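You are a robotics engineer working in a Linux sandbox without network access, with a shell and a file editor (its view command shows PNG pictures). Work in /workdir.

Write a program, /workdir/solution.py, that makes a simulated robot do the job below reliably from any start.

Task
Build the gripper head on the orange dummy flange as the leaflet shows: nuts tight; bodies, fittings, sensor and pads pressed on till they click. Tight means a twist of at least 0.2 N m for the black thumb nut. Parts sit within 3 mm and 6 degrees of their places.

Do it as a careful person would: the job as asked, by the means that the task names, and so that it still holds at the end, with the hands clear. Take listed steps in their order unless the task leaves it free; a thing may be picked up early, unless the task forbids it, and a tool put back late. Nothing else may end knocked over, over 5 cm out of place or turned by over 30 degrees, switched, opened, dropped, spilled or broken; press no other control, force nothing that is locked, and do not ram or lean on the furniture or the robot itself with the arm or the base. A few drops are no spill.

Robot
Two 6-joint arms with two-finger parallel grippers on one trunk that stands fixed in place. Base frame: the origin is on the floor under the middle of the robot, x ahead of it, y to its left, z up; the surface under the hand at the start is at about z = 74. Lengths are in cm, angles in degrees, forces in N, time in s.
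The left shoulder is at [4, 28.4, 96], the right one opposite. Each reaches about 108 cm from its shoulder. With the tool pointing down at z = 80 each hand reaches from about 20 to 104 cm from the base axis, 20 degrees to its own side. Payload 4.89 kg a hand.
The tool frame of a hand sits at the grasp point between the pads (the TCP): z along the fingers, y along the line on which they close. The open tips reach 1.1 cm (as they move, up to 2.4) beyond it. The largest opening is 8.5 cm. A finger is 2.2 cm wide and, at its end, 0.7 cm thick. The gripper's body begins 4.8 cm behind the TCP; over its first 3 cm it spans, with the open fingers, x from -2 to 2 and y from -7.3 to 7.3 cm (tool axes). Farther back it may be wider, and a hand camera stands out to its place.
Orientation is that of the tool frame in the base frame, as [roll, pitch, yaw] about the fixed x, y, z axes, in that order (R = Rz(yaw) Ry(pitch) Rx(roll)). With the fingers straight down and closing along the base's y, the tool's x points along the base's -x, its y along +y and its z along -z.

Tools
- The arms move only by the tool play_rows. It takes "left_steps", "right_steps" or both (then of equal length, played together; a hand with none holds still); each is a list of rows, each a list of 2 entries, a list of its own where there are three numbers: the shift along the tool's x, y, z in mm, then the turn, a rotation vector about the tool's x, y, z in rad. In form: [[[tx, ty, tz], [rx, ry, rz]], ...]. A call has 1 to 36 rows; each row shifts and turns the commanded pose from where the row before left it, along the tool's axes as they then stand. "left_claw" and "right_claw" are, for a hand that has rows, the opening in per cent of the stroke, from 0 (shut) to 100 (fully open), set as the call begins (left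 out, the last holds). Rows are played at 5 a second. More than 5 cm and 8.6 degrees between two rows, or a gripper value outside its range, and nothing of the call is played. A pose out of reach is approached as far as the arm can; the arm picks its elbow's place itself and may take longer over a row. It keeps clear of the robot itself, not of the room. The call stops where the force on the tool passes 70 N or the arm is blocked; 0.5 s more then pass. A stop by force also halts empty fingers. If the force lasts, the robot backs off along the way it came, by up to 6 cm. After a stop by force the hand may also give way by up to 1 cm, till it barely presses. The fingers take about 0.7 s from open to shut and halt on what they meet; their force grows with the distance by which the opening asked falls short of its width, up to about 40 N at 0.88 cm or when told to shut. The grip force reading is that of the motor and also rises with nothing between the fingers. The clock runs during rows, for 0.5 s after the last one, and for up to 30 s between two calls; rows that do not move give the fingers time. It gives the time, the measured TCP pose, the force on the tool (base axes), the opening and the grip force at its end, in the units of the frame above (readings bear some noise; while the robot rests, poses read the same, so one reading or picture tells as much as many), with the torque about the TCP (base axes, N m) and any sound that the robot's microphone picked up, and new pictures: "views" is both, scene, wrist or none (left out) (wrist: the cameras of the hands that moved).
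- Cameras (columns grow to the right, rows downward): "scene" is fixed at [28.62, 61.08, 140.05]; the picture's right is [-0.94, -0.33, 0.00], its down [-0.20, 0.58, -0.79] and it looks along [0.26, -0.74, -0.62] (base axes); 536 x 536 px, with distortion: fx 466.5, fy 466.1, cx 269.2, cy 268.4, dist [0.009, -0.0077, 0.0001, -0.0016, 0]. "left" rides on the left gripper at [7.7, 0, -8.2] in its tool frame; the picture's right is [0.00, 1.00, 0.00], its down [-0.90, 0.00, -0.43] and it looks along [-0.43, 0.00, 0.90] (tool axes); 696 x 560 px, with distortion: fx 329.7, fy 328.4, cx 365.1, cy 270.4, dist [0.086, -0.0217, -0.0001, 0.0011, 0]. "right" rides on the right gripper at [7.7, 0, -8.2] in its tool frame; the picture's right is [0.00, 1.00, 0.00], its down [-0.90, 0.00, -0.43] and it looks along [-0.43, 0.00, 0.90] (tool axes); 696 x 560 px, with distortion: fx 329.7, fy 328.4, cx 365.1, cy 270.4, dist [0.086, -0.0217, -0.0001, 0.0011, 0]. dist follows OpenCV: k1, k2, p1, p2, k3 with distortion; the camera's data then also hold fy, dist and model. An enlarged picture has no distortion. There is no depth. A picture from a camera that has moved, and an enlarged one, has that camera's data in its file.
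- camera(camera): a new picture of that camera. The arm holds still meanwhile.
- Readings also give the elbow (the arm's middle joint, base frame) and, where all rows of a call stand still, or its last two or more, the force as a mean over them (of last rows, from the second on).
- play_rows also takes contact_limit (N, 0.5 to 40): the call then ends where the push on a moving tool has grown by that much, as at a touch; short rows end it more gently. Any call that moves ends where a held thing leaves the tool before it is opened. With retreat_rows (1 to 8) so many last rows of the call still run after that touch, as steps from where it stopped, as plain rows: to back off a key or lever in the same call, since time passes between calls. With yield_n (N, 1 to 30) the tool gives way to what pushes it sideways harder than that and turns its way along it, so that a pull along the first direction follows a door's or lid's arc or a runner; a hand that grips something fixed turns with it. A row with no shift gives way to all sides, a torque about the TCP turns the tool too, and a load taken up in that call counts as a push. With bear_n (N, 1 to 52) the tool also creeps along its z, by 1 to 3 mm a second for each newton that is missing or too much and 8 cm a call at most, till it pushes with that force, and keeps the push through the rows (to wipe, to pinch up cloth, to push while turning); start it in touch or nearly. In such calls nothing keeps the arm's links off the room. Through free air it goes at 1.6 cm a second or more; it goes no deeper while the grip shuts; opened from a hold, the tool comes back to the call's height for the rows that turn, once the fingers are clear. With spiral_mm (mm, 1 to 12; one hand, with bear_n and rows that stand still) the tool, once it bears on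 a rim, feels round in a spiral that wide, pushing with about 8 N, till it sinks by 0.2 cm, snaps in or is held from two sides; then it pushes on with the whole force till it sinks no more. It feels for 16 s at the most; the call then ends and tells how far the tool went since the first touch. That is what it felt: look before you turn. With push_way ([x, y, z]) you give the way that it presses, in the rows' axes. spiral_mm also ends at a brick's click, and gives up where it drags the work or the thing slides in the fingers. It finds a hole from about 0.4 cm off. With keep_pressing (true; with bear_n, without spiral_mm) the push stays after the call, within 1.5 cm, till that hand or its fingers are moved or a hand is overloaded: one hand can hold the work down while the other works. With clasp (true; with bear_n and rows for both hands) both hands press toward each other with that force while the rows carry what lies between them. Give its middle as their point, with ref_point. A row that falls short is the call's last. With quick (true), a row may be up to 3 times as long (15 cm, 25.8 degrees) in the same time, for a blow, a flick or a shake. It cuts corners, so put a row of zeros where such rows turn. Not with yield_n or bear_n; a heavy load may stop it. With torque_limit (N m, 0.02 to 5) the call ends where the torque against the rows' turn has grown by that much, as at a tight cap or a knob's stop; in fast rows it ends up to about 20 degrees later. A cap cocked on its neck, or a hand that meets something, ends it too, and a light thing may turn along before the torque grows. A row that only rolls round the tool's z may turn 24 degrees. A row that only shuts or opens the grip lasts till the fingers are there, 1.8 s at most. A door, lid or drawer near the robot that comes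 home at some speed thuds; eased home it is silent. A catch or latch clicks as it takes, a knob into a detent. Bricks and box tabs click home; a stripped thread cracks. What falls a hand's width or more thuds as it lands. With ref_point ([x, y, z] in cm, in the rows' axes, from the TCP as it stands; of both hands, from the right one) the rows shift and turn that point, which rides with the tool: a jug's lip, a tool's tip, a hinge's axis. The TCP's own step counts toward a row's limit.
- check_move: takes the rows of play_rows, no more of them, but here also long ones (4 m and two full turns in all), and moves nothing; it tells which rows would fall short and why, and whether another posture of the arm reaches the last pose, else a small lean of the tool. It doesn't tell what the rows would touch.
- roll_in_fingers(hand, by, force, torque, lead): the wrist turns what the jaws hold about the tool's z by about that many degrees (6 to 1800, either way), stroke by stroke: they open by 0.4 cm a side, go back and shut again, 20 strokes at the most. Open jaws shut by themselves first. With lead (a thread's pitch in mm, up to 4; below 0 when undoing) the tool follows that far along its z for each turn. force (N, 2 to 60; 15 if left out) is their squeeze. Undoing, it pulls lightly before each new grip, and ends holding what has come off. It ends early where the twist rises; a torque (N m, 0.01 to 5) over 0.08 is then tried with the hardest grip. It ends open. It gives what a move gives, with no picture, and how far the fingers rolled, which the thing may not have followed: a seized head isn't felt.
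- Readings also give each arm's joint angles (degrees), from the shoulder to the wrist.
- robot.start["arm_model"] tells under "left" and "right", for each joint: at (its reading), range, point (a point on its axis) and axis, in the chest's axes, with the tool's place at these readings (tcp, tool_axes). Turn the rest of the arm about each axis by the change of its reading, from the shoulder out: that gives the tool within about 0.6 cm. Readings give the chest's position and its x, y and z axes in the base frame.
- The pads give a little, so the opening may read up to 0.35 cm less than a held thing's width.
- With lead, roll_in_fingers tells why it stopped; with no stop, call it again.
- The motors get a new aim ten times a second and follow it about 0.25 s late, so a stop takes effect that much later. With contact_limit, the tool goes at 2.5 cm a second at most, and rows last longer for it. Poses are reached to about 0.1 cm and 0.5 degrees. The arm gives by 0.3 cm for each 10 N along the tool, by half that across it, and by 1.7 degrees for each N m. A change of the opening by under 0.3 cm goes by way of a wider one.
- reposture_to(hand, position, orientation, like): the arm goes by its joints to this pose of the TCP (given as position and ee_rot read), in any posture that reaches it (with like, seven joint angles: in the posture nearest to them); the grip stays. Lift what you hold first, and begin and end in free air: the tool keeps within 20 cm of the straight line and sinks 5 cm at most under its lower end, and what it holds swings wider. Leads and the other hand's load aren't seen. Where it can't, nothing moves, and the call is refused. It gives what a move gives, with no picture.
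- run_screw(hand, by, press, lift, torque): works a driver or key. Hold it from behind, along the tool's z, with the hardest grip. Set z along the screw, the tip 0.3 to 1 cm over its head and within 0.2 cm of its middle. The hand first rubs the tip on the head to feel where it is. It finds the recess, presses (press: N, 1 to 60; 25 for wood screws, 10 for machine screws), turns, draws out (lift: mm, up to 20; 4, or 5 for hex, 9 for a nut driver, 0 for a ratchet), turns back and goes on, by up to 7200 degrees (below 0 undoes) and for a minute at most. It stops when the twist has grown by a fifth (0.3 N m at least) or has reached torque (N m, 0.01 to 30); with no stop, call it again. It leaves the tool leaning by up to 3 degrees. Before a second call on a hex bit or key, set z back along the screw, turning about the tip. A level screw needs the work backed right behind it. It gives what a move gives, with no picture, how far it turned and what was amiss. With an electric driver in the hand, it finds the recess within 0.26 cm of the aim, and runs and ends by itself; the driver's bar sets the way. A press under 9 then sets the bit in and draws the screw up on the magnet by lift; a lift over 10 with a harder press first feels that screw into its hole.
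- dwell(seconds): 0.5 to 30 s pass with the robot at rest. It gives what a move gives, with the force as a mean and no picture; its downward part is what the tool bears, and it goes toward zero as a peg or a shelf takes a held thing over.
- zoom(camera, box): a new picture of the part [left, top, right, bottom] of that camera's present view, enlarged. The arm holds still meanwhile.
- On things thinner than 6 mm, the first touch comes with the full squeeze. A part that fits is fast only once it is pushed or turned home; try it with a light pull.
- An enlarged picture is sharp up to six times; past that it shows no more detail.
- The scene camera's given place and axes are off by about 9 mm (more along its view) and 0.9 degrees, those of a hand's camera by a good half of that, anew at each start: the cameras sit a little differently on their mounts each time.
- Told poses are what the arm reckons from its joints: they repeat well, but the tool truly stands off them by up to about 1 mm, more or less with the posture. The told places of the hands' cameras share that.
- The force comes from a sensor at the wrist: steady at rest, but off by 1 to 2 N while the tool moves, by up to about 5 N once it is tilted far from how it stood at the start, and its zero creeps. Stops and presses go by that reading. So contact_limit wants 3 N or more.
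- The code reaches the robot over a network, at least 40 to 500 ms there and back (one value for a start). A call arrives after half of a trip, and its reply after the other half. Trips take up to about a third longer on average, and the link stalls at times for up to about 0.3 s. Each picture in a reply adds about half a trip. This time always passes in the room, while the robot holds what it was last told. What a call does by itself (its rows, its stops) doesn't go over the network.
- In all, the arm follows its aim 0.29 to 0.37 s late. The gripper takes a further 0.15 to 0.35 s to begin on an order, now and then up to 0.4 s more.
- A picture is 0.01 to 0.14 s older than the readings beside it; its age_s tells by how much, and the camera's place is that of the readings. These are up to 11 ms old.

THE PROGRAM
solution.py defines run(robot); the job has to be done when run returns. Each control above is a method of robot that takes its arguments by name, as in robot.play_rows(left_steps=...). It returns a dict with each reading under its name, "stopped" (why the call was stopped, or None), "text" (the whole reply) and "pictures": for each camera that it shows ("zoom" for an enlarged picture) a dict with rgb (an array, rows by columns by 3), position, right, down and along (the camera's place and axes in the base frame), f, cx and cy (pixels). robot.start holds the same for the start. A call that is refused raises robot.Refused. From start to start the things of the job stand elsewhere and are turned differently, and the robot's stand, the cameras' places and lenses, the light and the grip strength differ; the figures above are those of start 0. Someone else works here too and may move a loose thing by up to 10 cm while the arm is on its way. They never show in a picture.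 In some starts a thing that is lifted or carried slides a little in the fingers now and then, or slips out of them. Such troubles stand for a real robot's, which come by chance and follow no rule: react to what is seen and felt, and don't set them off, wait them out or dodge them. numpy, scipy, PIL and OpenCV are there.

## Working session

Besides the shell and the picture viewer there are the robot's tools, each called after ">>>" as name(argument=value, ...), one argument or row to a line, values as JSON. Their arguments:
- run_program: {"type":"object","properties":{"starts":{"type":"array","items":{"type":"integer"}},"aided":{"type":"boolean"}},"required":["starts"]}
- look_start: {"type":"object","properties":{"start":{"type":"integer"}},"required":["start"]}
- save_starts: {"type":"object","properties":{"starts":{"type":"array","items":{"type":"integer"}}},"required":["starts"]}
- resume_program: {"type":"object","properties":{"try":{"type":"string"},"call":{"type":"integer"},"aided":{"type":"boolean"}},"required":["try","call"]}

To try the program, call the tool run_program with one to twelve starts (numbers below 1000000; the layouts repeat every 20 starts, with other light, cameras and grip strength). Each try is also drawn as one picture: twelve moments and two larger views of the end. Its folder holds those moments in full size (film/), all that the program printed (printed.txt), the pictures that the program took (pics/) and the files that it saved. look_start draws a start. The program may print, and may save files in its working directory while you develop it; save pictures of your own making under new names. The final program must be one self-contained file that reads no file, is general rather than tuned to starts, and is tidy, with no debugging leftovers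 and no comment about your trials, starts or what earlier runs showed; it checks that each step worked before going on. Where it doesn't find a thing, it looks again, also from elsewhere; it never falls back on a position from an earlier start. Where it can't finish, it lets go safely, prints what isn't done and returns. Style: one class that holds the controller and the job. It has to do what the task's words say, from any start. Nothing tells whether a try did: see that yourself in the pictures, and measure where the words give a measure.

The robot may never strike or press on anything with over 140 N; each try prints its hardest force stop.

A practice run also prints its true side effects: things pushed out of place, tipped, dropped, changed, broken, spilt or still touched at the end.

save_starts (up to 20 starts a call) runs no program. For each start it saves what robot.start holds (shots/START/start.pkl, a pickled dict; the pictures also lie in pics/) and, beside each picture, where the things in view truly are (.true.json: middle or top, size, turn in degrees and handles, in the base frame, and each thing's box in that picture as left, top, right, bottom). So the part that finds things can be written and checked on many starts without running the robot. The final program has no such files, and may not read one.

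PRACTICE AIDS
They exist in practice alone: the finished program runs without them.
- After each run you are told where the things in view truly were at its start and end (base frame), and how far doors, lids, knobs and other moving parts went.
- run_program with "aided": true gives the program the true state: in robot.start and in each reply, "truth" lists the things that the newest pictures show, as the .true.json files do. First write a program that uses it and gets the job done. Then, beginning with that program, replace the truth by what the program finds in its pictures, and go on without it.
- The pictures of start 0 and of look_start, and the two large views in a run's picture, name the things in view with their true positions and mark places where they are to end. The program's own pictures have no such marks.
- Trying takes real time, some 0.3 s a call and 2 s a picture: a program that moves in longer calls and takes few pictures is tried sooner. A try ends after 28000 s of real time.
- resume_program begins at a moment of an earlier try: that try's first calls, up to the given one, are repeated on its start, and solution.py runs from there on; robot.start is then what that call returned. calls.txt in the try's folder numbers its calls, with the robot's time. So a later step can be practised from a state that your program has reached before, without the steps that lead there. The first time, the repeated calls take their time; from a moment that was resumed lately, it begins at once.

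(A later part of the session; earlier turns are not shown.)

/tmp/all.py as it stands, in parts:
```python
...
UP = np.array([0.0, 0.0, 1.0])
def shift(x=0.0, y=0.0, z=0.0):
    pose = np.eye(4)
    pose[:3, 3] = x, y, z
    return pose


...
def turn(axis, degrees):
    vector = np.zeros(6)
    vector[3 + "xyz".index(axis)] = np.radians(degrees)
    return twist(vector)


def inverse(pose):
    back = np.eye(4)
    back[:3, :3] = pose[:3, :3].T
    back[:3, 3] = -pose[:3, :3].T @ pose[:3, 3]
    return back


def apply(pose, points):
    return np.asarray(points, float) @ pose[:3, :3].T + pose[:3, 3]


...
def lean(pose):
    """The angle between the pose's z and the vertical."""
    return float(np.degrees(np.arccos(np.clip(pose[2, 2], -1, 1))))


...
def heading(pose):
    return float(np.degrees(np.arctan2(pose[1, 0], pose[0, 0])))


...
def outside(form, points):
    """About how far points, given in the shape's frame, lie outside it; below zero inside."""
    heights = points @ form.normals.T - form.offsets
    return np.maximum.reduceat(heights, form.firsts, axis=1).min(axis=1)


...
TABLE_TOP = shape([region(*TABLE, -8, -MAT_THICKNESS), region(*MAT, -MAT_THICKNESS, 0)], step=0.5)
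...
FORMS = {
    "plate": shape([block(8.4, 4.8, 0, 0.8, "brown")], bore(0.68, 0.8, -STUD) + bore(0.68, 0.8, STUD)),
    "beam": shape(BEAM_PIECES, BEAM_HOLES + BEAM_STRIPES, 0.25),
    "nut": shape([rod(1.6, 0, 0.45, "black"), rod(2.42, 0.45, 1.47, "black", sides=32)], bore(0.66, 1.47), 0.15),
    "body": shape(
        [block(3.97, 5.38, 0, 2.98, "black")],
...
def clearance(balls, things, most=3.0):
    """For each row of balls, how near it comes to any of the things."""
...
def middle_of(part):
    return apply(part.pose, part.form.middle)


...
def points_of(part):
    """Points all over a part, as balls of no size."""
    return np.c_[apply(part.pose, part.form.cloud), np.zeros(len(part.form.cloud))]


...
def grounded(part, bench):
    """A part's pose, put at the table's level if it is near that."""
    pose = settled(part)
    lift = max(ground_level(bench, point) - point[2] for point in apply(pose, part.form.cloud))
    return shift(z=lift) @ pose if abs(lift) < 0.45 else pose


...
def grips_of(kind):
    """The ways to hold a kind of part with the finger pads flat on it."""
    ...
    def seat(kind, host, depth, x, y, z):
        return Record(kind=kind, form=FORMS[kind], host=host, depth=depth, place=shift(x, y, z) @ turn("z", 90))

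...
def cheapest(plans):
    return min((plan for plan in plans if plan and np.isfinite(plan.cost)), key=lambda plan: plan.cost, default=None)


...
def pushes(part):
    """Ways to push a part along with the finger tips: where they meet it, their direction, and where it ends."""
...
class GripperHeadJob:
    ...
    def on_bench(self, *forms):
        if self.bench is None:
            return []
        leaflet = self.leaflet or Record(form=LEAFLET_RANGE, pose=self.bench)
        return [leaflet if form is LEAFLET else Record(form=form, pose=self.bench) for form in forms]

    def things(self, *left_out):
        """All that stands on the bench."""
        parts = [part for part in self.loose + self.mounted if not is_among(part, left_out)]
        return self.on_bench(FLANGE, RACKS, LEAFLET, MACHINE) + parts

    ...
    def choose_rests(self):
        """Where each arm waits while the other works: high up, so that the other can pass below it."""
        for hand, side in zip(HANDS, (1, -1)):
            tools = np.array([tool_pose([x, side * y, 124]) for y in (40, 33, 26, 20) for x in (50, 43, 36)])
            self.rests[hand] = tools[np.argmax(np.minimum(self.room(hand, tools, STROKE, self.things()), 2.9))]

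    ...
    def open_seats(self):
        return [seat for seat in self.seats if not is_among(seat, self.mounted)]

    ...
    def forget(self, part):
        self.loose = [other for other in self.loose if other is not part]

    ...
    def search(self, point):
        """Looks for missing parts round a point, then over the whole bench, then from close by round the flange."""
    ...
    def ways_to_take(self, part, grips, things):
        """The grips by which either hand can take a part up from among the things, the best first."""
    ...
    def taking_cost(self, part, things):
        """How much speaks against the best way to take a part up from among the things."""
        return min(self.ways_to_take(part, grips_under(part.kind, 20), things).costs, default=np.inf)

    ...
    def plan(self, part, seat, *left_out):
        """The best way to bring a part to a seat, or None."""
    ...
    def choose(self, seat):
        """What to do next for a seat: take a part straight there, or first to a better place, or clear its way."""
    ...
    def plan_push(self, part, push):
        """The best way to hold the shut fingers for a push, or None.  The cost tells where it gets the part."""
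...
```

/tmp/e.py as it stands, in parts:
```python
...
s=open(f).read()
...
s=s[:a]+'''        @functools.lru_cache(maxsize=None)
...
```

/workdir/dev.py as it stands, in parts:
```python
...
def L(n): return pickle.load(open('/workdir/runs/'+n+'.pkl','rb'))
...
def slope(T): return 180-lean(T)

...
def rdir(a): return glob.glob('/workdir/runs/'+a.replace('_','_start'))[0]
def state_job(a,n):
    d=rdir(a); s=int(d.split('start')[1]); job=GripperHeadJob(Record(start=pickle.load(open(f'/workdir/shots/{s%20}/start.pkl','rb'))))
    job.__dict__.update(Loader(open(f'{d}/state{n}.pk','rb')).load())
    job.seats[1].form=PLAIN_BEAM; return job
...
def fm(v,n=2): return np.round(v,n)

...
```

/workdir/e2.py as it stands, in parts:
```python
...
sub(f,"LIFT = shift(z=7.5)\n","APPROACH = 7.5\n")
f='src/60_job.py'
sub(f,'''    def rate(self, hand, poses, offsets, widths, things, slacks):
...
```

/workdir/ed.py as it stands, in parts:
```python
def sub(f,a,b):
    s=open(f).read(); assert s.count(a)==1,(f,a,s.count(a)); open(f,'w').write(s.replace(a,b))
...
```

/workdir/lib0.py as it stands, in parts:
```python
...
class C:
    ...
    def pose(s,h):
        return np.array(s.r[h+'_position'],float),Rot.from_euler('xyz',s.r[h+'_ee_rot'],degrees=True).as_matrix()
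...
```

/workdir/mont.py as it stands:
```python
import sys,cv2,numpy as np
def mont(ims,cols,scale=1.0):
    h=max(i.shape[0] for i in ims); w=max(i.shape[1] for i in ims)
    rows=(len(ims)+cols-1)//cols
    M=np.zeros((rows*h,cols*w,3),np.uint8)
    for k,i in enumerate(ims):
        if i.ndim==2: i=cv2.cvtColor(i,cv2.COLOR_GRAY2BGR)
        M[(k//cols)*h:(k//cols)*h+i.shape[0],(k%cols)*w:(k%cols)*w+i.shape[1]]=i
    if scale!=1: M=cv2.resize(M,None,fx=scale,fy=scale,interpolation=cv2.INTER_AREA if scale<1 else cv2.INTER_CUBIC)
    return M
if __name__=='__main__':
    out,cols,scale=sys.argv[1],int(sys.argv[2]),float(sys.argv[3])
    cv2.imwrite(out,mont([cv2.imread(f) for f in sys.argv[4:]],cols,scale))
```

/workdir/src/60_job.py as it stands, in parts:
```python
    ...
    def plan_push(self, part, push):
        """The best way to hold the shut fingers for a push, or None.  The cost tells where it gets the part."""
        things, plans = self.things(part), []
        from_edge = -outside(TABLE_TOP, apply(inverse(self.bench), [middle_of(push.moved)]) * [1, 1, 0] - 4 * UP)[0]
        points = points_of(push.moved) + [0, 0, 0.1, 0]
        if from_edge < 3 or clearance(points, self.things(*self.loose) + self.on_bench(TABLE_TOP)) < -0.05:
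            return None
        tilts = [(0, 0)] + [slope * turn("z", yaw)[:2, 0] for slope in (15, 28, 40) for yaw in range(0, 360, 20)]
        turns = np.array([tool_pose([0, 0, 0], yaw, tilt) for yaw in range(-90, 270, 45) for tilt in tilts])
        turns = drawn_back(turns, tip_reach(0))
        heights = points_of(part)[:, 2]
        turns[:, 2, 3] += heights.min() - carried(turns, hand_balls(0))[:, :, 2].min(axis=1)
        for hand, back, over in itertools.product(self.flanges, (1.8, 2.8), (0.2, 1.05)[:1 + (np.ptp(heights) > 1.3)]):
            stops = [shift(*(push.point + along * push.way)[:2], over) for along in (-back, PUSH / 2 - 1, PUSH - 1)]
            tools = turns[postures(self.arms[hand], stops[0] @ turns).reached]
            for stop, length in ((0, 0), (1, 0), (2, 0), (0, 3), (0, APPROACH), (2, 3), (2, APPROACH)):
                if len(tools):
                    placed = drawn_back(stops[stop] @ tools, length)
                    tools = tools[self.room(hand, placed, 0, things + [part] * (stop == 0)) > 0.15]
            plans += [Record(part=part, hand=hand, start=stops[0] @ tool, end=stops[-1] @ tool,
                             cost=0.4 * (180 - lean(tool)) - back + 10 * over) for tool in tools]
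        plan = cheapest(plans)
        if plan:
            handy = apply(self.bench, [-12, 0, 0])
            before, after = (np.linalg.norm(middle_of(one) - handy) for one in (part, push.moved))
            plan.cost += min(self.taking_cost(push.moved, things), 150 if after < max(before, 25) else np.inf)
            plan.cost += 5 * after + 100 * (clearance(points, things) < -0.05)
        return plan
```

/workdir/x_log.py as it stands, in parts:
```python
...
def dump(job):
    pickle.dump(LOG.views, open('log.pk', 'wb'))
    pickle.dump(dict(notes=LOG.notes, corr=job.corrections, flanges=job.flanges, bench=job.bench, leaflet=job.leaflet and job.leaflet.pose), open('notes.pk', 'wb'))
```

View /workdir/runs/023_start153/film.png

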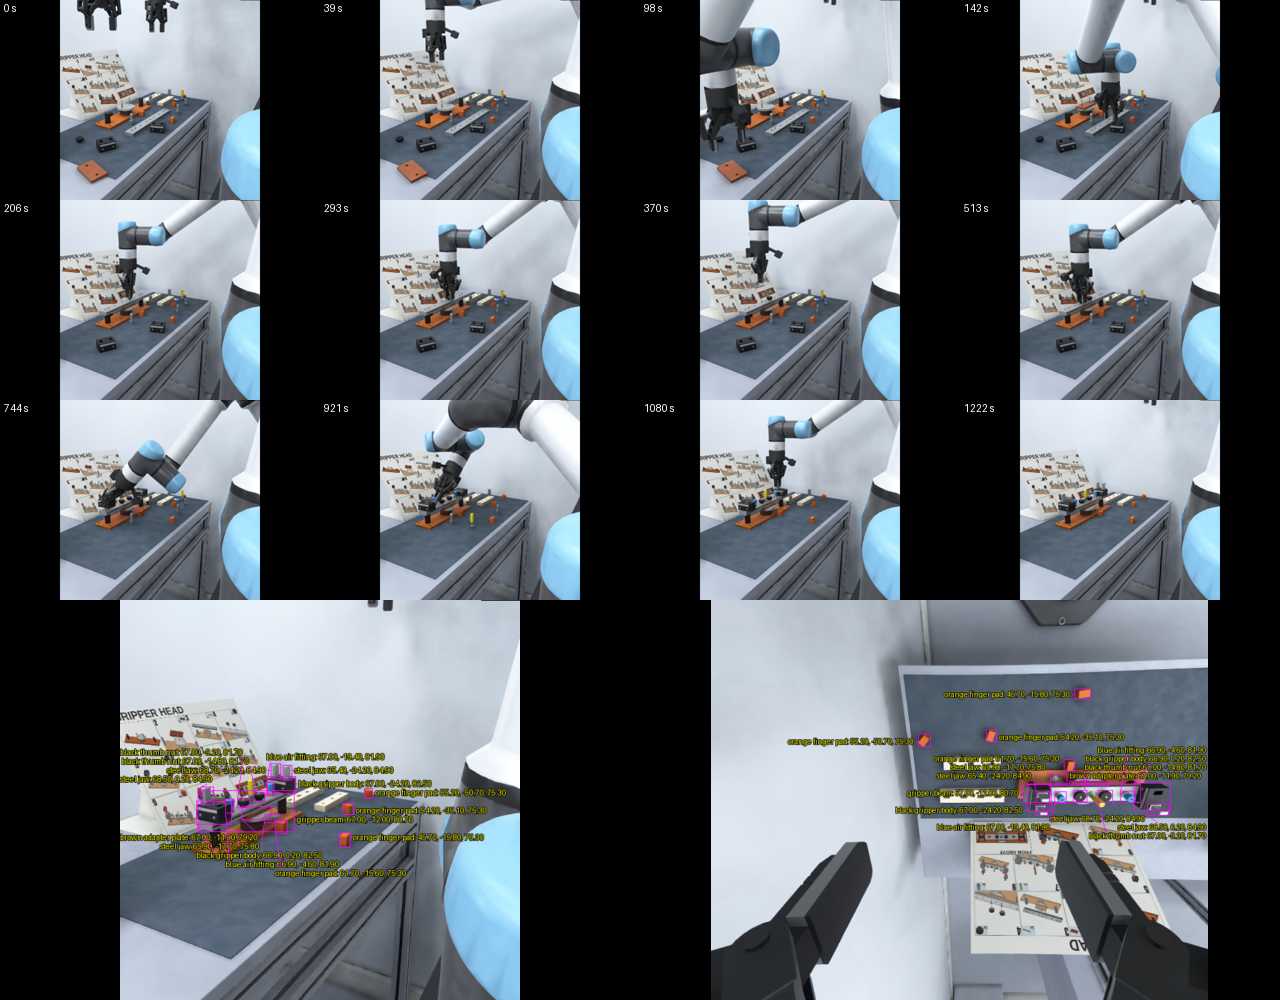

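```bash
cd /workdir; grep -nE '^==|^!!|PROVOKED|forgot' runs/023_start159/log.txt | cut -c1-130 | tail -32; grep -E 'PROVOKED|slipped' runs/023_start153/log.txt | cut -c1-100; sed -n '/^== 7[5-9][0-9]/,$p' runs/023_start159/log.txt | grep -v 'claw=100' | cut -c1-150 | head -70
```

```text
408:== 380 body body lean 0 right cost 0 w 3.97 slopes 0,0 from [60.5 15.5 75.7]
425:== 394 fitting fitting lean 0 right cost 1 w 1.58 slopes 0,0 from [54.4 -33.8 76.1]
442:== 408 fitting fitting lean 0 right cost 3 w 1.58 slopes 0,0 from [42.0 -43.2 76.1]
459:== 422 sensor sensor lean 0 right cost 6 w 1.3 slopes 0,0 from [60.6 -43.4 77.3]
476:== 436 jaw jaw lean 0 right cost 7 w 1.6 slopes 0,0 from [69.0 -29.5 76.5]
493:== 450 jaw jaw lean 0 right cost 7 w 0.8 slopes 0,0 from [49.4 -51.9 76.5]
514:== 467 jaw jaw lean 0 right cost 6 w 0.8 slopes 0,0 from [49.3 -33.8 76.5]
531:== 481 jaw jaw lean 0 right cost 8 w 1.6 slopes 0,0 from [41.8 -35.2 76.5]
542:   PROVOKED jaw 0 15 [-15.4 -10.0 16.9]
543:!! the part slipped out of the fingers
549:== 498 jaw jaw lean 97 right cost 86 w 0.8 slopes 37,60 from [41.7 -37.4 75.2] DETOUR
557:!! the part slipped out of the fingers
563:== 512 jaw jaw lean 96 right cost 113 w 1.6 slopes 6,6 from [41.4 -43.1 74.8] DETOUR
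581:== 531 jaw jaw lean 96 right cost 85 w 1.6 slopes 51,45 from [51.1 -3.0 74.8]
598:== 545 pad pad lean 0 right cost 10 w 2.3 slopes 0,0 from [51.0 -13.0 75.3]
610:   PROVOKED pad 2 10 [-4.3 -6.8 19.7]
611:!! the part slipped out of the fingers
622:== 571 pad pad lean 0 right cost 12 w 2.3 slopes 0,0 from [42.4 -50.1 75.3]
639:== 585 pad pad lean 90 left cost 85 w 2.3 slopes 45,45 from [48.7 -19.8 75.0]
652:   PROVOKED pad 12 26 [-9.6 -7.9 19.0]
653:!! the part slipped out of the fingers
695:== 667 pad pad lean 180 right cost 144 w 1.5 slopes 45,45 from [56.8 -13.6 75.3] DETOUR
749:== 752 pad pad lean 90 right cost 88 w 1.5 slopes 60,30 from [51.1 -9.0 75.4]
766:== 766 pad pad lean 0 right cost 152 w 2.3 slopes 10,0 from [79.3 -48.4 75.1] DETOUR
778:   PROVOKED pad 7 23 [-5.4 -17.0 21.8]
779:!! the part slipped out of the fingers
826:== 854 pad pad lean 90 right cost 102 w 2.3 slopes 0,0 from [71.6 -39.3 75.0] DETOUR
879:== 938 pad pad lean 90 right cost 75 w 2.3 slopes 60,30 from [51.1 -9.2 75.0]
917:== 968 pad None
918:!! no such part is found
961:== 1039 pad None
962:!! no such part is found
   PROVOKED nut 2 6 [-0.0 2.8 18.0]
!! the part slipped out of the fingers
   PROVOKED body 5 12 [-5.0 -7.5 16.1]
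!! the part slipped out of the fingers
   PROVOKED jaw 4 10 [-2.1 -10.8 21.8]
!! the part slipped out of the fingers
== 752 pad pad lean 90 right cost 88 w 1.5 slopes 60,30 from [51.1 -9.0 75.4]
753 2074s r  step=19 claw=38.82 [51.0 0.2 80.4] F[2.1 -1.2 -0.9] g3.33  
    * take pad v240 d [0.03 0.01 -0.14] r [0.2 3.3 -0.3] e 0.72 x 0.98 c 1.00 L 14
755 2075s r  step=1 [50.9 0.2 80.3] F[1.6 -1.9 -1.1] g3.33  
756 2080s r  cont=5 step=16 [50.9 -6.3 76.6] F[1.4 -0.9 -1.3] g3.33  
757 2081s r  step=1 claw=0.0 [50.9 -6.3 76.6] F[1.1 -1.3 -1.5] g1.53  
758 2086s r  cont=20 step=8 [50.9 -6.2 84.0] F[1.6 -1.3 -1.8] g1.53  
759 2092s r  step=29 [60.5 -28.1 94.4] F[1.1 -0.8 -1.4] g1.50  
    * slid pad v241 d [0.09 0.02 0.26] r [-0.1 0.8 0.2] e 0.77 x 0.90 c 1.00 L 13
    * host jaw v241 d [-0.05 0.01 -0.03] r [-0.3 0.0 -0.6] e 0.95 x 0.98 c 1.00 L 18
761 2096s r  cont=6 step=6 [60.4 -28.0 91.7] F[1.2 -0.9 -1.1] g1.50  
    * slid pad v242 d [0.06 0.02 0.31] r [-0.0 0.1 0.2] e 0.73 x 0.90 c 1.00 L 13
    * host jaw v242 d [-0.05 0.02 -0.04] r [-0.2 0.1 -0.3] e 0.87 x 0.92 c 0.97 L 14
763 2103s r  cont=4 step=21 off[-0.12 -0.01 0.03] F[0.9 -0.7 -1.0] g1.50 STOP row 21: the force heard: snap
764 2104s r  step=1 claw=27.06 off[-0.14 -0.12 0.02] F[1.1 -1.0 -1.3] g2.31  
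765 2108s r  cont=20 step=6 off[-0.14 -0.12 5.00] F[1.0 -1.6 -1.7] g2.35  
    * done pad v243 d [0.02 0.01 -0.08] r [-0.3 -0.0 -0.8] e 0.77 x 0.98 c 1.00 L 15
== 766 pad pad lean 0 right cost 152 w 2.3 slopes 10,0 from [79.3 -48.4 75.1] DETOUR
767 2117s r  step=27 claw=50.59 [77.6 -48.0 84.8] F[-0.1 -1.2 -1.2] g4.35  
    * take pad v244 d [0.08 0.11 0.06] r [0.3 0.9 -0.3] e 0.65 x 0.94 c 0.96 L 17
769 2119s r  step=1 [77.6 -48.0 84.8] F[0.0 -0.5 -1.2] g4.35  
770 2123s r  cont=5 step=15 [78.8 -48.4 77.4] F[0.3 -0.6 -1.4] g4.35  
771 2125s r  step=1 claw=0.0 [78.8 -48.4 77.4] F[0.1 -0.2 -0.5] g2.41  
772 2129s r  cont=20 step=8 [77.6 -48.0 84.8] F[0.2 -0.8 -1.7] g2.35  
773 2132s r  step=7 [64.4 -39.1 90.1] F[0.6 -0.5 -1.8] g2.35  
774 2134s r  step=4 claw=57.06 [56.9 -34.1 93.1] F[0.2 -1.0 -1.3] g4.83  heard: thud
775 2136s r  step=3 [56.9 -34.1 93.2] F[-0.1 -0.6 -1.6] g4.83  
776 2137s r  step=2 [56.9 -34.1 96.2] F[0.0 -0.8 -1.9] g4.83  
777 2139s r  step=1 claw=0.0 [56.9 -34.1 96.2] F[0.1 -1.0 -1.5] g0.00  
   PROVOKED pad 7 23 [-5.4 -17.0 21.8]
!! the part slipped out of the fingers
778 2142s r  cont=20 step=5 [56.2 -33.9 100.1] F[0.0 -0.7 -2.1] g0.00  
    * found pad v247 at [71.6 -39.2 75.0] lean 90 e 0.87 x 0.92 c 0.99 L 44
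   socket 4 [(89, np.float64(57.7)), (89, np.float64(-7.0)), (92, np.float64(48.5)), (92, np.float64(-5.8))]
809 2208s r  step=15 [49.9 -40.1 123.9] F[0.6 -0.8 -1.4] g8.53  
818 2258s l  step=14 [50.1 39.9 124.2] F[0.5 -0.5 0.3] g8.53  
    * done pad v281 d [0.02 -0.04 0.11] r [-0.6 -0.2 -0.1] e 0.27 x 0.31 c 0.03 L 54
    * done pad v281 d [0.08 -0.10 -0.34] r [0.3 0.2 -1.7] e 0.21 x 0.22 c 0.04 L 54
    * done pad v281 d [0.05 -0.18 -0.64] r [-2.5 4.8 1.9] e 0.21 x 0.23 c 0.03 L 53
    * done pad v281 d [-0.02 -0.30 -0.78] r [1.0 0.7 1.3] e 0.20 x 0.25 c 0.04 L 54
== 854 pad pad lean 90 right cost 102 w 2.3 slopes 0,0 from [71.6 -39.3 75.0] DETOUR
855 2382s r  step=22 claw=48.24 [71.5 -39.4 84.4] F[-0.1 -0.5 -2.3] g4.11  
    * take pad v282 d [0.10 0.06 -0.06] r [-0.2 -2.4 -0.6] e 0.75 x 0.99 c 1.00 L 15
857 2384s r  step=1 [71.5 -39.3 84.5] F[0.3 -0.6 -2.0] g4.11  
858 2388s r  cont=5 step=16 [71.5 -39.4 77.0] F[0.1 -0.9 -1.8] g4.11  
859 2390s r  step=1 claw=0.0 [71.5 -39.4 77.0] F[0.2 -1.0 -1.7] g2.31  
860 2394s r  cont=20 step=8 [71.4 -39.4 84.5] F[0.3 -0.3 -2.2] g2.31  
861 2404s r  step=36 [53.0 -12.4 81.5] F[0.5 -0.9 -1.7] g2.28  
862 2407s r  step=6 [51.0 -8.9 79.1] F[-0.1 -1.1 -2.3] g2.28  
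    * held pad v283 d [0.10 -0.01 0.15] r [0.0 0.5 -0.0] e 0.67 x 0.93 c 0.95 L 16
864 2410s r  cont=6 step=4 [51.0 -9.3 77.5] F[0.4 -0.5 -1.4] g2.28  
    * held pad v284 d [0.10 -0.01 0.15] r [0.1 0.4 -0.1] e 0.69 x 0.97 c 0.95 L 16
866 2414s r  cont=4 step=12 [51.0 -9.1 77.2] F[0.6 -0.3 -1.0] g2.28 STOP row 10: the force 
867 2416s r  step=1 claw=36.47 [51.0 -9.1 77.2] F[-0.1 -0.7 -1.2] g3.13  
868 2420s r  cont=20 step=6 [51.0 -9.1 82.2] F[0.0 -0.6 -2.2] g3.13  
    * found pad v287 at [51.1 -9.2 75.0] lean 90 e 0.92 x 0.97 c 1.00 L 38
   socket 4 [(90, np.float64(50.8)), (95, np.float64(-0.4)), (90, np.float64(45.9)), (85, np.float64(-4.4))]
899 2482s r  step=15 [50.0 -40.1 124.1] F[0.1 -0.4 -2.3] g8.53  
908 2531s l  step=14 [50.0 39.9 124.1] F[1.0 -0.7 0.6] g8.53  
== 938 pad pad lean 90 right cost 75 w 2.3 slopes 60,30 from [51.1 -9.2 75.0]
939 2647s r  step=20 claw=48.24 [51.0 -0.3 80.3] F[1.4 -0.7 -2.1] g4.11  
    * take pad v319 d [-0.01 0.02 -0.04] r [-0.1 4.2 -0.2] e 0.77 x 0.99 c 1.00 L 16
941 2649s r  step=1 [51.0 -0.3 80.3] F[1.8 -1.0 -1.9] g4.11  
942 2653s r  cont=5 step=15 [51.0 -6.8 76.6] F[2.2 -1.1 -1.9] g4.11  
943 2655s r  step=1 claw=0.0 [51.0 -6.7 76.6] F[2.1 -1.1 -1.9] g2.28  
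944 2659s r  cont=20 step=8 [51.0 -6.7 84.0] F[1.5 -0.9 -2.4] g2.28  
945 2664s r  step=21 [62.0 -5.0 94.2] F[0.4 0.1 -2.7] g2.28  
    * held pad v320 d [0.09 0.03 0.04] r [-0.0 0.3 0.1] e 0.53 x 0.83 c 0.95 L 15
    * host jaw v320 d [-0.21 0.08 0.07] r [-0.1 -0.0 -0.2] e 0.82 x 0.92 c 1.00 L 15
947 2669s r  cont=6 step=6 [62.2 -4.7 91.0] F[0.5 -0.5 -1.8] g2.28  
```

```bash
cd /workdir; cat t_mc2.py; cat > t_p.py <<'E'
from dev import *
r,n=sys.argv[1].split(':')
job=state_job(r,n); seat=job.open_seats()[0]; B=inverse(job.bench)
part=[p for p in job.loose if p.kind==seat.kind][0]
print(job.bench[:3,3], apply(B,middle_of(part)), lean(part.pose), part.pose[:3,2])
print(clearance(points_of(part),job.things(part)))
t=time.time()
for push in pushes(part):
    from_edge = -outside(TABLE_TOP, apply(inverse(job.bench), [middle_of(push.moved)]) * [1, 1, 0] - 4 * UP)[0]
    points = points_of(push.moved) + [0, 0, 0.1, 0]
    c=clearance(points, job.things(*job.loose) + job.on_bench(TABLE_TOP))
    pl=job.plan_push(part,push)
    if pl or len(sys.argv)>2: print(fm(push.way[:2],1),fm(push.point[:2],1),round(from_edge,1),round(float(c),2),pl and (pl.cost,pl.hand,round(slope(pl.start))))
print(time.time()-t)
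E
OMP_NUM_THREADS=1 python t_p.py 023_153:464 v
```

```text
from dev import *
out=sum([pickle.load(open(f,'rb')) for f in glob.glob('/tmp/mc?.pk')],[])
im=np.full((620,1000,3),255,np.uint8); S=9; px=lambda p:(int(480-p[1]*S),int(330-p[0]*S))
for f in (FLANGE,RACKS,LEAFLET,MACHINE,TABLE_TOP,WALL):
    for pc in f.pieces: cv2.polylines(im,[np.array([px(p) for p in pc.foot])],True,(150,150,150))
for kind,b,p,c,c2 in out:
    q=px(p[:3,3]-b[:3,3]); col=(0,200,0) if c<60 else (255,0,0) if c2<1e9 else (0,0,255); cv2.circle(im,q,2,col,-1)
    if c>1e9: cv2.putText(im,kind[:2]+str(int(b[0,3])),q,0,.38,col,1)
print(len(out),'hard',sum(o[3]>60 for o in out),'inf',sum(o[3]>1e9 for o in out),'inf with askew',sum(o[4]>1e9 for o in out)); cv2.imwrite('v/a.png',im)
[ 67.038 -11.981  74.2  ] [-1.05  -5.656  1.554] 95.69999941072268 [ 0.631  0.769 -0.099]
0.07306716951514602
[1. 0.] [ 64.5 -17.6] 3.8 0.17 None
[0.9 0.5] [ 63.9 -18.9] 3.8 0.17 None
[0.5 0.9] [ 64.8 -19.7] 3.8 -1.14 None
[0. 1.] [ 66.  -19.4] 3.8 -1.12 None
[-0.5  0.9] [ 66.7 -18.8] 3.8 -0.97 None
[-0.9  0.5] [ 66.9 -18.2] 3.8 0.17 None
[-1.  0.] [ 67.4 -17.6] 3.8 0.17 None
[-0.9 -0.5] [ 68.  -16.4] 3.8 0.17 None
[-0.5 -0.9] [ 67.2 -15.6] 3.8 0.17 None
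[-0. -1.] [ 66.  -15.8] 3.8 0.17 None
[ 0.5 -0.9] [ 65.5 -16.8] 3.8 -0.25 None
[ 0.9 -0.5] [ 65.  -17.1] 3.8 0.17 None
9.355793714523315
```

```bash
cd /workdir; cat > t_nat.py <<'E'
import glob,re,pickle,numpy as np
n=0
for d in sorted(glob.glob('runs/0[12]*_start*')):
    try: L=open(d+'/log.txt').read().split('\n'); b=pickle.load(open(d+'/notes.pk','rb'))['bench'][:3,3]
    except Exception: continue
    n+=1
    for i,l in enumerate(L):
        if l.startswith('!!') and 'slipped' in l and not any('PROVOKED' in x for x in L[i-2:i]):
            j=max(k for k in range(i) if L[k].startswith('==')); plan=L[j].split()
            calls=sum(bool(re.match(r'\d+ \d+s',x)) for x in L[j:i]); 
            f=next((x for x in L[i:i+60] if '* found' in x),'')
            m=re.search(r'at \[(.*?)\] lean (\d+)',f)
            cost=re.search(r'cost (\d+)',L[j])
            print(d[5:],plan[3],cost and cost[1],calls,m and (np.round(np.array(m[1].split(),float)-b,0).tolist(),m[2]))
print(n)
E
python t_nat.py
```

```text
012_start20 right 0 6 ([-11.0, 12.0, 1.0], '0')
014_start20 right 41 8 ([16.0, 26.0, 1.0], '0')
014_start20 right 7 7 ([-18.0, -17.0, 2.0], '0')
014_start20 right 7 7 ([-6.0, -7.0, 2.0], '0')
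014_start42 right 3 6 ([12.0, 24.0, 1.0], '3')
014_start42 right 9 6 ([-12.0, -10.0, 2.0], '0')
014_start42 right 14 6 ([-12.0, -10.0, 2.0], '0')
014_start44 right 2 7 ([-21.0, 18.0, 2.0], '0')
014_start44 right 7 7 ([-12.0, -9.0, 2.0], '0')
014_start49 right 4 8 ([-10.0, 10.0, 2.0], '0')
015_start42 right 3 6 ([11.0, 25.0, 2.0], '3')
015_start43 right 7 7 ([-7.0, 0.0, 1.0], '0')
015_start43 right 28 7 ([-15.0, -5.0, 1.0], '90')
015_start43 right 42 7 ([-17.0, 6.0, 1.0], '0')
015_start49 left 301 7 ([-20.0, 37.0, 0.0], '0')
015_start55 left 33 6 None
015_start58 right 350 6 ([-4.0, 34.0, 0.0], '0')
015_start58 left 300 6 ([-1.0, 30.0, 0.0], '0')
015_start58 left 300 6 ([-9.0, 30.0, 0.0], '0')
015_start59 left 300 6 ([-21.0, 28.0, 0.0], '0')
015_start59 left 300 6 ([-13.0, 29.0, 0.0], '0')
016_start107 beam 103 6 ([-5.0, -3.0, 2.0], '1')
016_start107 beam 101 6 ([-5.0, -3.0, 2.0], '1')
016_start107 beam 104 6 ([-7.0, -4.0, 2.0], '3')
017_start113 beam 662 6 ([-11.0, -3.0, 1.0], '180')
018_start49 nut 8 7 ([1.0, 23.0, 1.0], '0')
018_start49 jaw 11 6 ([7.0, -2.0, 2.0], '0')
018_start54 jaw 29 5 ([-16.0, -27.0, 2.0], '0')
018_start57 jaw 6 7 ([-21.0, -28.0, 2.0], '0')
018_start60 jaw 7 6 ([-14.0, -18.0, 2.0], '0')
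018_start60 jaw 8 6 ([-14.0, -18.0, 2.0], '0')
018_start64 beam 8 6 ([-10.0, -7.0, 1.0], '0')
018_start64 pad 10 7 ([-10.0, -21.0, 1.0], '0')
019_start120 nut 4 6 ([-7.0, 16.0, 1.0], '0')
019_start120 nut 8 6 ([-22.0, 31.0, 1.0], '0')
019_start120 nut 4 7 ([-17.0, 24.0, 1.0], '0')
019_start136 body 0 6 ([-23.0, 20.0, 2.0], '0')
019_start136 sensor 193 7 ([-11.0, -9.0, 1.0], '92')
021_start120 nut 162 6 ([-14.0, 4.0, 1.0], '0')
021_start155 nut 8 7 ([-16.0, -11.0, 1.0], '180')
021_start155 pad 11 6 ([-11.0, -30.0, 1.0], '180')
021_start159 plate 17 6 ([-17.0, 31.0, 0.0], '0')
021_start159 beam 6 7 ([-17.0, 5.0, 2.0], '6')
023_start120 plate 22 8 ([0.0, 22.0, 0.0], '0')
023_start120 jaw 7 7 ([-5.0, -11.0, 2.0], '0')
023_start120 jaw 7 7 ([-18.0, -18.0, 2.0], '0')
023_start159 beam 6 13 ([-6.0, 5.0, 1.0], '0')
023_start159 jaw 86 6 ([-21.0, -26.0, 1.0], '96')
74
```

```bash
cd /workdir; cat t_mc.py t_all.py ed.py; cat > t_mov.py <<'E'
import glob,re,pickle,numpy as np
n=0
for d in sorted(glob.glob('runs/0[12]*_start*')):
    try: L=open(d+'/log.txt').read().split('\n'); b=pickle.load(open(d+'/notes.pk','rb'))['bench'][:3,3]
    except Exception: continue
    n+=1
    for i,l in enumerate(L):
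        if l.startswith('!!') and ('not where' in l or 'not close' in l):
            j=max(k for k in range(i) if L[k].startswith('==')); plan=L[j].split(); fr=re.search(r'from \[(.*?)\]',L[j])
            f=next((x for x in L[i:i+60] if '* found' in x),'')
            m=re.search(r'at \[(.*?)\] lean (\d+)',f)
            if fr and m:
                a,c=np.array(fr[1].split(),float),np.array(m[1].split(),float)
                if np.linalg.norm(a-c)>1.5: print(d[5:],plan[1],plan[2],np.round(a-b)[:2],np.round(c-a,1)[:2],round(np.linalg.norm(c-a),1),m[2])
print(n)
E
python t_mov.py
```

```text
from dev import *
rng=np.random.default_rng(int(sys.argv[1])); job=state_job('014_43',42); out=[]; t0=time.time()
while time.time()-t0<float(sys.argv[2]):
    job.bench=shift(rng.choice([47,62,62,67,72,72,77,87]),rng.choice([-12,-12,-12,-17,-22]),MAT_LEVEL); job.leaflet.pose=job.bench; job.loose=[]; job.mounted=[]; job.rests={}; job.choose_rests()
    for s in job.seats: s.pose=job.bench@s.place
    for _ in range(10):
        kind=rng.choice(['plate']+['nut','body','fitting']*2+['sensor']+['jaw','pad']*4); left=kind in('plate','nut','body')
        p=apply(job.bench,[rng.uniform(-25,23),rng.uniform(-5,45) if left else rng.uniform(-41,8),0]); p[2]=ground_level(job.bench,p)
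        if min(np.linalg.norm(p[:2]-a.base[:2]) for a in job.arms.values())>91.5 or p[0]<25: continue
        part=Record(kind=kind,form=FORMS[kind],pose=shift(*p)@turn('z',rng.uniform(0,360)))
        if clearance(points_of(part),job.things())<0.6: continue
        c=job.taking_cost(part,job.things()); c2=c
        if c>60:
            g=job.grips[kind]
            for gg in (g,askew(some_of(g,g.costs<22))): c2=min(c2,*[(gg.costs+job.rate_taking(h,gg,part,job.things()).costs).min() for h in HANDS])
        out.append((kind,job.bench,part.pose,c,c2))
pickle.dump(out,open(f'/tmp/mc{sys.argv[1]}.pk','wb'))
from dev import *
# t_all.py run_start ... : plans the whole job from the first state and checks every route
for a in sys.argv[1:]:
    n=min(int(re.search(r'state(\d+)',f)[1]) for f in glob.glob(rdir(a)+'/state*.pk')); job=state_job(a,n); lf=job.leaflet; job.leaflet=None; job.rests={}; job.choose_rests(); job.leaflet=lf
    job.commanded=dict(job.rests); out=[]; t=time.time()
    for seat in job.seats:
        for k in range(4):
            pl=job.choose(seat)
            if not pl: out.append(seat.kind+' NONE'); break
            if pl.hand!=job.hand and distance(job.tool(),job.rests[job.hand])>2:
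                if job.route(job.rests[job.hand],4) is None: out.append('NOREST')
                job.commanded[job.hand]=job.rests[job.hand]
            job.hand=pl.hand; g=drawn_back(pl.take,APPROACH); bad=' NOWAY'*(job.route(g,pl.opening) is None); job.forget(pl.part); job.commanded[pl.hand]=g
            job.load=Record(kind=pl.part.kind,form=pl.part.form,grip=pl.grip); g=shift(z=pl.goal.depth+3.6 if pl.goal is seat else 2)@pl.put
            bad+=' NOCARRY'*(job.route(g,pl.width) is None); job.load=None; job.commanded[pl.hand]=raised(pl.put,5)
            if bad or pl.cost>60 or pl.goal is not seat: out.append(f'{pl.part.kind} {pl.hand[0]}{pl.cost:.0f}/{slope(pl.take):.0f},{slope(pl.put):.0f}'+('' if pl.goal is seat else ' DET')+bad)
            if pl.goal is seat: break
            job.loose.append(pl.goal)
        job.mounted.append(seat)
    print(a,job.bench[:2,3].round(),[r[:2,3].astype(int).tolist() for r in job.rests.values()],round(time.time()-t),'|'.join(out),flush=True)
def sub(f,a,b):
    s=open(f).read(); assert s.count(a)==1,(f,a,s.count(a)); open(f,'w').write(s.replace(a,b))
def between(f,a,b,new):
    """replace from a up to (not including) b"""
    s=open(f).read(); i=s.index(a); j=s.index(b,i+1) if b else len(s); open(f,'w').write(s[:i]+new+s[j:])
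014_start20 42 plate [ 0. 25.] [-7.6 -3.1] 8.2 0
014_start48 189 body [ 2. 23.] [-5.5  6.5] 8.5 0
015_start42 194 body [-12.  14.] [ 1.5 -9. ] 9.1 0
015_start58 42 plate [ 1. 27.] [-5.1  7.1] 8.7 0
017_start104 80 plate [ 6. 11.] [1.3 1.6] 2.2 9
017_start106 219 beam [-26. -28.] [20.6 28.5] 35.2 48
017_start106 288 beam [-26. -26.] [20.6 26.7] 33.7 48
017_start106 357 beam [-26.  30.] [ 19.4 -30.9] 36.5 145
017_start106 428 beam [-7. -1.] [-19.5 -24.4] 31.2 90
017_start106 493 beam [-26. -26.] [19.2 24.4] 31.1 29
017_start108 202 beam [-26.  30.] [  7.3 -13.7] 15.5 158
018_start49 56 beam [-15.   2.] [-0.1  9.4] 9.4 0
019_start131 83 plate [-15.  35.] [ 3.9 -8.9] 9.7 0
021_start152 42 plate [-10.   2.] [-3.   2.2] 3.7 0
021_start158 392 pad [-12. -25.] [-0.3  6. ] 6.0 0
023_start142 42 plate [21. 22.] [ 6.2 -3.6] 7.2 0
023_start153 128 nut [6. 4.] [2.1 7.4] 7.7 0
74
```

```bash
cd /workdir; cat > t_mc3.py <<'E'
from dev import *
import copy
# parts moved by someone else: which cannot be taken without pushes
rng=np.random.default_rng(int(sys.argv[1])); t0=time.time(); runs={}
for d in sorted(glob.glob('/workdir/runs/0[12]*_start*')):
    if glob.glob(d+'/state*.pk') and int(d.split('/')[-1][:3])>=15: runs[int(d.split('start')[1])%20]=d.split('/')[-1].replace('_start','_')
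hard=[]; total=0
while time.time()-t0<float(sys.argv[2]):
    a=runs[rng.choice(list(runs))]; n=min(int(re.search(r'state(\d+)',f)[1]) for f in glob.glob(rdir(a)+'/state*.pk')); job=state_job(a,n); lf=job.leaflet; job.leaflet=None; job.rests={}; job.choose_rests(); job.leaflet=lf
    for _ in range(12):
        kind=rng.choice(['plate']*5+['nut','body']*2+['beam','sensor','jaw','pad','fitting']); ps=[p for p in job.loose if p.kind==kind]
        if not ps: continue
        part=ps[rng.integers(len(ps))]; old=part.pose; w=turn('z',rng.uniform(0,360))[:3,0]*rng.uniform(4,10); part.pose=shift(*w)@old
        m=middle_of(part); edge=-outside(TABLE_TOP, apply(inverse(job.bench), [m]) * [1, 1, 0] - 4 * UP)[0]
        part.pose=grounded(part,job.bench)
        if edge>1.5 and clearance(points_of(part),job.things(part))>0.5 and min(np.linalg.norm(m[:2]-x.base[:2]) for x in job.arms.values())<92:
            total+=1
            if not np.isfinite(job.taking_cost(part,job.things(*job.loose))):
                if not len(job.ways_to_take(part,grips_of(kind),job.things(*job.loose)).costs):
                    hard.append((a,n,kind,part.pose)); print(a,kind,job.bench[:2,3].round(),fm(apply(inverse(job.bench),m)[:2],1),round(heading(part.pose)),flush=True)
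        part.pose=old
print(total,len(hard),len(runs)); pickle.dump(hard,open(f'/tmp/hard{sys.argv[1]}.pk','wb'))
E
export OMP_NUM_THREADS=1; python t_mc3.py 1 300 > o1.txt & python t_mc3.py 2 300 > o2.txt; wait; cat o1.txt o2.txt
```

```text
021_155 pad [ 62. -12.] [ 18.9 -35.6] 5
017_106 plate [ 62. -12.] [15. 32.] 146
018_63 plate [ 67. -12.] [15.1 26. ] 139
018_63 plate [ 67. -12.] [17.1 27.3] 139
018_63 plate [ 67. -12.] [21.2 19.7] 139
018_63 plate [ 67. -12.] [17.  25.6] 139
018_63 plate [ 67. -12.] [23.5 30.5] 139
018_63 plate [ 67. -12.] [23.6 30.5] 139
018_63 plate [ 67. -12.] [25.5 23.1] 139
018_63 plate [ 67. -12.] [26. 35.] 139
018_63 plate [ 67. -12.] [25.6 31.8] 139
021_158 plate [ 77. -17.] [ 1.6 34.2] 11
021_158 plate [ 77. -17.] [-3.3 34.6] 11
021_158 plate [ 77. -17.] [ 0.1 35.9] 11
023_142 plate [ 47. -12.] [23.2 18.5] 169
023_142 plate [ 47. -12.] [26.8 19.9] 169
021_158 plate [ 77. -17.] [ 5.3 35.1] 11
021_155 pad [ 62. -12.] [ 16.4 -32.7] 5
021_158 plate [ 77. -17.] [ 2.1 36. ] 11
023_142 plate [ 47. -12.] [26.7 18.5] 169
021_158 plate [ 77. -17.] [ 0.4 34.9] 11
021_158 plate [ 77. -17.] [-2.5 35.2] 11
018_63 plate [ 67. -12.] [15.5 24.6] 139
018_63 plate [ 67. -12.] [19.5 19.9] 139
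018_63 plate [ 67. -12.] [15.6 24.9] 139
820 25 20
017_106 plate [ 62. -12.] [15.8 30.2] 146
017_106 jaw [ 62. -12.] [ 19.  -28.5] 75
018_63 plate [ 67. -12.] [25.6 27.3] 139
017_106 plate [ 62. -12.] [11.3 33.7] 146
021_158 plate [ 77. -17.] [-2.3 35.5] 11
021_158 plate [ 77. -17.] [ 4.8 34.9] 11
018_63 plate [ 67. -12.] [24.2 34.2] 139
023_120 fitting [ 62. -12.] [ 21.4 -24.7] 31
019_136 plate [ 87. -12.] [-7.3  5.2] 92
017_106 plate [ 62. -12.] [15.1 31.9] 146
018_63 plate [ 67. -12.] [18.5 22.7] 139
018_63 plate [ 67. -12.] [27.5 33.3] 139
018_63 plate [ 67. -12.] [24.2 35.5] 139
018_63 plate [ 67. -12.] [19.2 22.4] 139
018_63 plate [ 67. -12.] [16.5 26.9] 139
018_63 plate [ 67. -12.] [22.5 19.2] 139
018_63 plate [ 67. -12.] [25.3 23.6] 139
021_158 plate [ 77. -17.] [ 4.9 34. ] 11
023_142 plate [ 47. -12.] [18.5 18.2] 169
023_159 pad [ 62. -17.] [ 23. -32.] 162
801 20 20
```

```bash
cd /workdir; cat > t_hard.py <<'E'
from dev import *
hard=sum([pickle.load(open(f'/tmp/hard{k}.pk','rb')) for k in (1,2)],[])
sel=eval(sys.argv[1])
for k in sel:
    a,n,kind,pose=hard[k]; job=state_job(a,n); lf=job.leaflet; job.leaflet=None; job.rests={}; job.choose_rests(); job.leaflet=lf
    part=Record(kind=kind,form=FORMS[kind],pose=pose); job.loose=[p for p in job.loose if p.kind!=kind]+[part]; seat=next(s for s in job.seats if s.kind==kind); out=[]; t=time.time()
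    job.gets_hemmed_in=lambda p:False
    for i in range(7):
        pl=job.choose(seat)
        if pl and pl.part.kind!=kind: out.append('clear'); job.forget(pl.part); job.loose.append(pl.goal); continue
        if pl: out.append(f'take{pl.cost:.0f}'+'askew'*int(pl.span!=pl.width)); break
        pls=[]
        for p in pushes(part):
            q=job.plan_push(part,p)
            if q: q.push=p; pls.append(q)
        pl=cheapest(pls)
        if not pl: out.append('NONE'); break
        out.append(f'{"drag" if getattr(pl.push,"on_top",0) else "push"}{slope(pl.start):.0f}'); part.pose=pl.push.moved.pose
    print(k,kind,job.bench[0,3].round(),fm(apply(inverse(job.bench),apply(pose,part.form.middle))[:2],0),' '.join(out),round(time.time()-t),flush=True)
E
export OMP_NUM_THREADS=1; timeout 570 python t_hard.py 'range(0,45,2)' > o1.txt & timeout 570 python t_hard.py 'range(1,45,2)' > o2.txt; wait; sort -n o1.txt o2.txt
```

```text
0 pad 62.0 [ 19. -36.] take162askew 4
1 plate 62.0 [15. 32.] push15 take25 14
2 plate 67.0 [15. 26.] push28 take25 18
3 plate 67.0 [17. 27.] push28 take63 8
4 plate 67.0 [21. 20.] push15 take65 7
5 plate 67.0 [17. 26.] push28 take55 8
6 plate 67.0 [24. 30.] push28 push40 push40 push15 take55 27
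7 plate 67.0 [24. 31.] push28 push40 push40 push15 take55 26
8 plate 67.0 [26. 23.] push28 push28 push28 take59 19
9 plate 67.0 [26. 35.] NONE 3
10 plate 67.0 [26. 32.] NONE 4
11 plate 77.0 [ 2. 34.] push40 take23 10
12 plate 77.0 [-3. 35.] push15 take22 10
13 plate 77.0 [ 0. 36.] push28 take131 7
14 plate 47.0 [23. 19.] push15 take79 5
15 plate 47.0 [27. 20.] push40 take22 9
16 plate 77.0 [ 5. 35.] push28 take64 6
17 pad 62.0 [ 16. -33.] take216askew 3
18 plate 77.0 [ 2. 36.] push28 take134 5
19 plate 47.0 [27. 18.] push40 push28 take53 13
20 plate 77.0 [ 0. 35.] push15 take55 7
21 plate 77.0 [-2. 35.] push40 take25 9
22 plate 67.0 [15. 25.] push15 take62 7
23 plate 67.0 [19. 20.] push28 take61 10
24 plate 67.0 [16. 25.] push15 take63 9
25 plate 62.0 [16. 30.] push15 take35 12
26 jaw 62.0 [ 19. -28.] NONE 6
27 plate 67.0 [26. 27.] push28 push40 push40 take57 23
28 plate 62.0 [11. 34.] push15 take22 11
29 plate 77.0 [-2. 35.] push15 take40 7
30 plate 77.0 [ 5. 35.] push28 take58 6
31 plate 67.0 [24. 34.] NONE 4
32 fitting 62.0 [ 21. -25.] NONE 6
33 plate 87.0 [-7.  5.] push28 take30 9
34 plate 62.0 [15. 32.] push15 take25 11
35 plate 67.0 [19. 23.] push28 take54 10
36 plate 67.0 [27. 33.] NONE 2
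37 plate 67.0 [24. 36.] NONE 4
38 plate 67.0 [19. 22.] push15 take63 8
39 plate 67.0 [17. 27.] push28 take61 10
40 plate 67.0 [22. 19.] push40 take149 5
41 plate 67.0 [25. 24.] push28 push28 push28 take59 23
42 plate 77.0 [ 5. 34.] push28 take54 10
43 plate 47.0 [18. 18.] push15 take112 7
44 pad 62.0 [ 23. -32.] NONE 3
```

```bash
cd /workdir; python - <<'E'
from ed import *
sub('src/60_job.py','for slope in (15, 28, 40) for yaw in range(0, 360, 20)]','for slope in (15, 28, 40, 54) for yaw in range(0, 360, 20)]')
sub('src/60_job.py','''        for hand, back, over in itertools.product(self.flanges, (1.8, 2.8), (0.2, 1.05)[:1 + (np.ptp(heights) > 1.3)]):
''','''        overs = (0.2, 1.05) if np.ptp(heights) > 1.3 else (0.2,)
        for hand, back, over in itertools.product(self.flanges, (1.2, 1.8, 2.8), overs):
''')
E
export OMP_NUM_THREADS=1; (python t_p.py 023_142:56;  python t_hard.py '9,10,26,31') > o1.txt & (python t_p.py 023_153:464;  python t_hard.py '32,36,37,44') > o2.txt; wait; cat o1.txt o2.txt
```

```text
[ 47.031 -12.022  74.2  ] [27.362 18.712  0.2  ] 1.6903855776160324e-05 [0. 0. 1.]
1.597816498839224
[0.9 0.5] [70.1  7.8] 3.1 0.1 (np.float64(inf), 'right', 15)
[0.5 0.9] [73.1  4.3] 3.4 0.1 (np.float64(inf), 'right', 40)
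[0.5 0.9] [69.7  5.1] 3.2 0.1 (np.float64(inf), 'right', 15)
[ 0.9 -0.5] [74.8  9.5] 3.7 -0.04 (np.float64(inf), 'right', 28)
9.099640846252441
9 plate 67.0 [26. 35.] NONE 10
10 plate 67.0 [26. 32.] push54 push40 push28 push15 take59 48
26 jaw 62.0 [ 19. -28.] NONE 5
31 plate 67.0 [24. 34.] push54 push54 push40 push28 take63 44
[ 67.038 -11.981  74.2  ] [-1.05  -5.656  1.554] 95.69999941072268 [ 0.631  0.769 -0.099]
0.07306716951514602
[0.9 0.5] [ 63.9 -18.9] 3.8 0.17 (np.float64(245.5354781567911), 'right', 54)
23.409928560256958
32 fitting 62.0 [ 21. -25.] NONE 9
36 plate 67.0 [27. 33.] NONE 9
37 plate 67.0 [24. 36.] NONE 7
44 pad 62.0 [ 23. -32.] NONE 7
```

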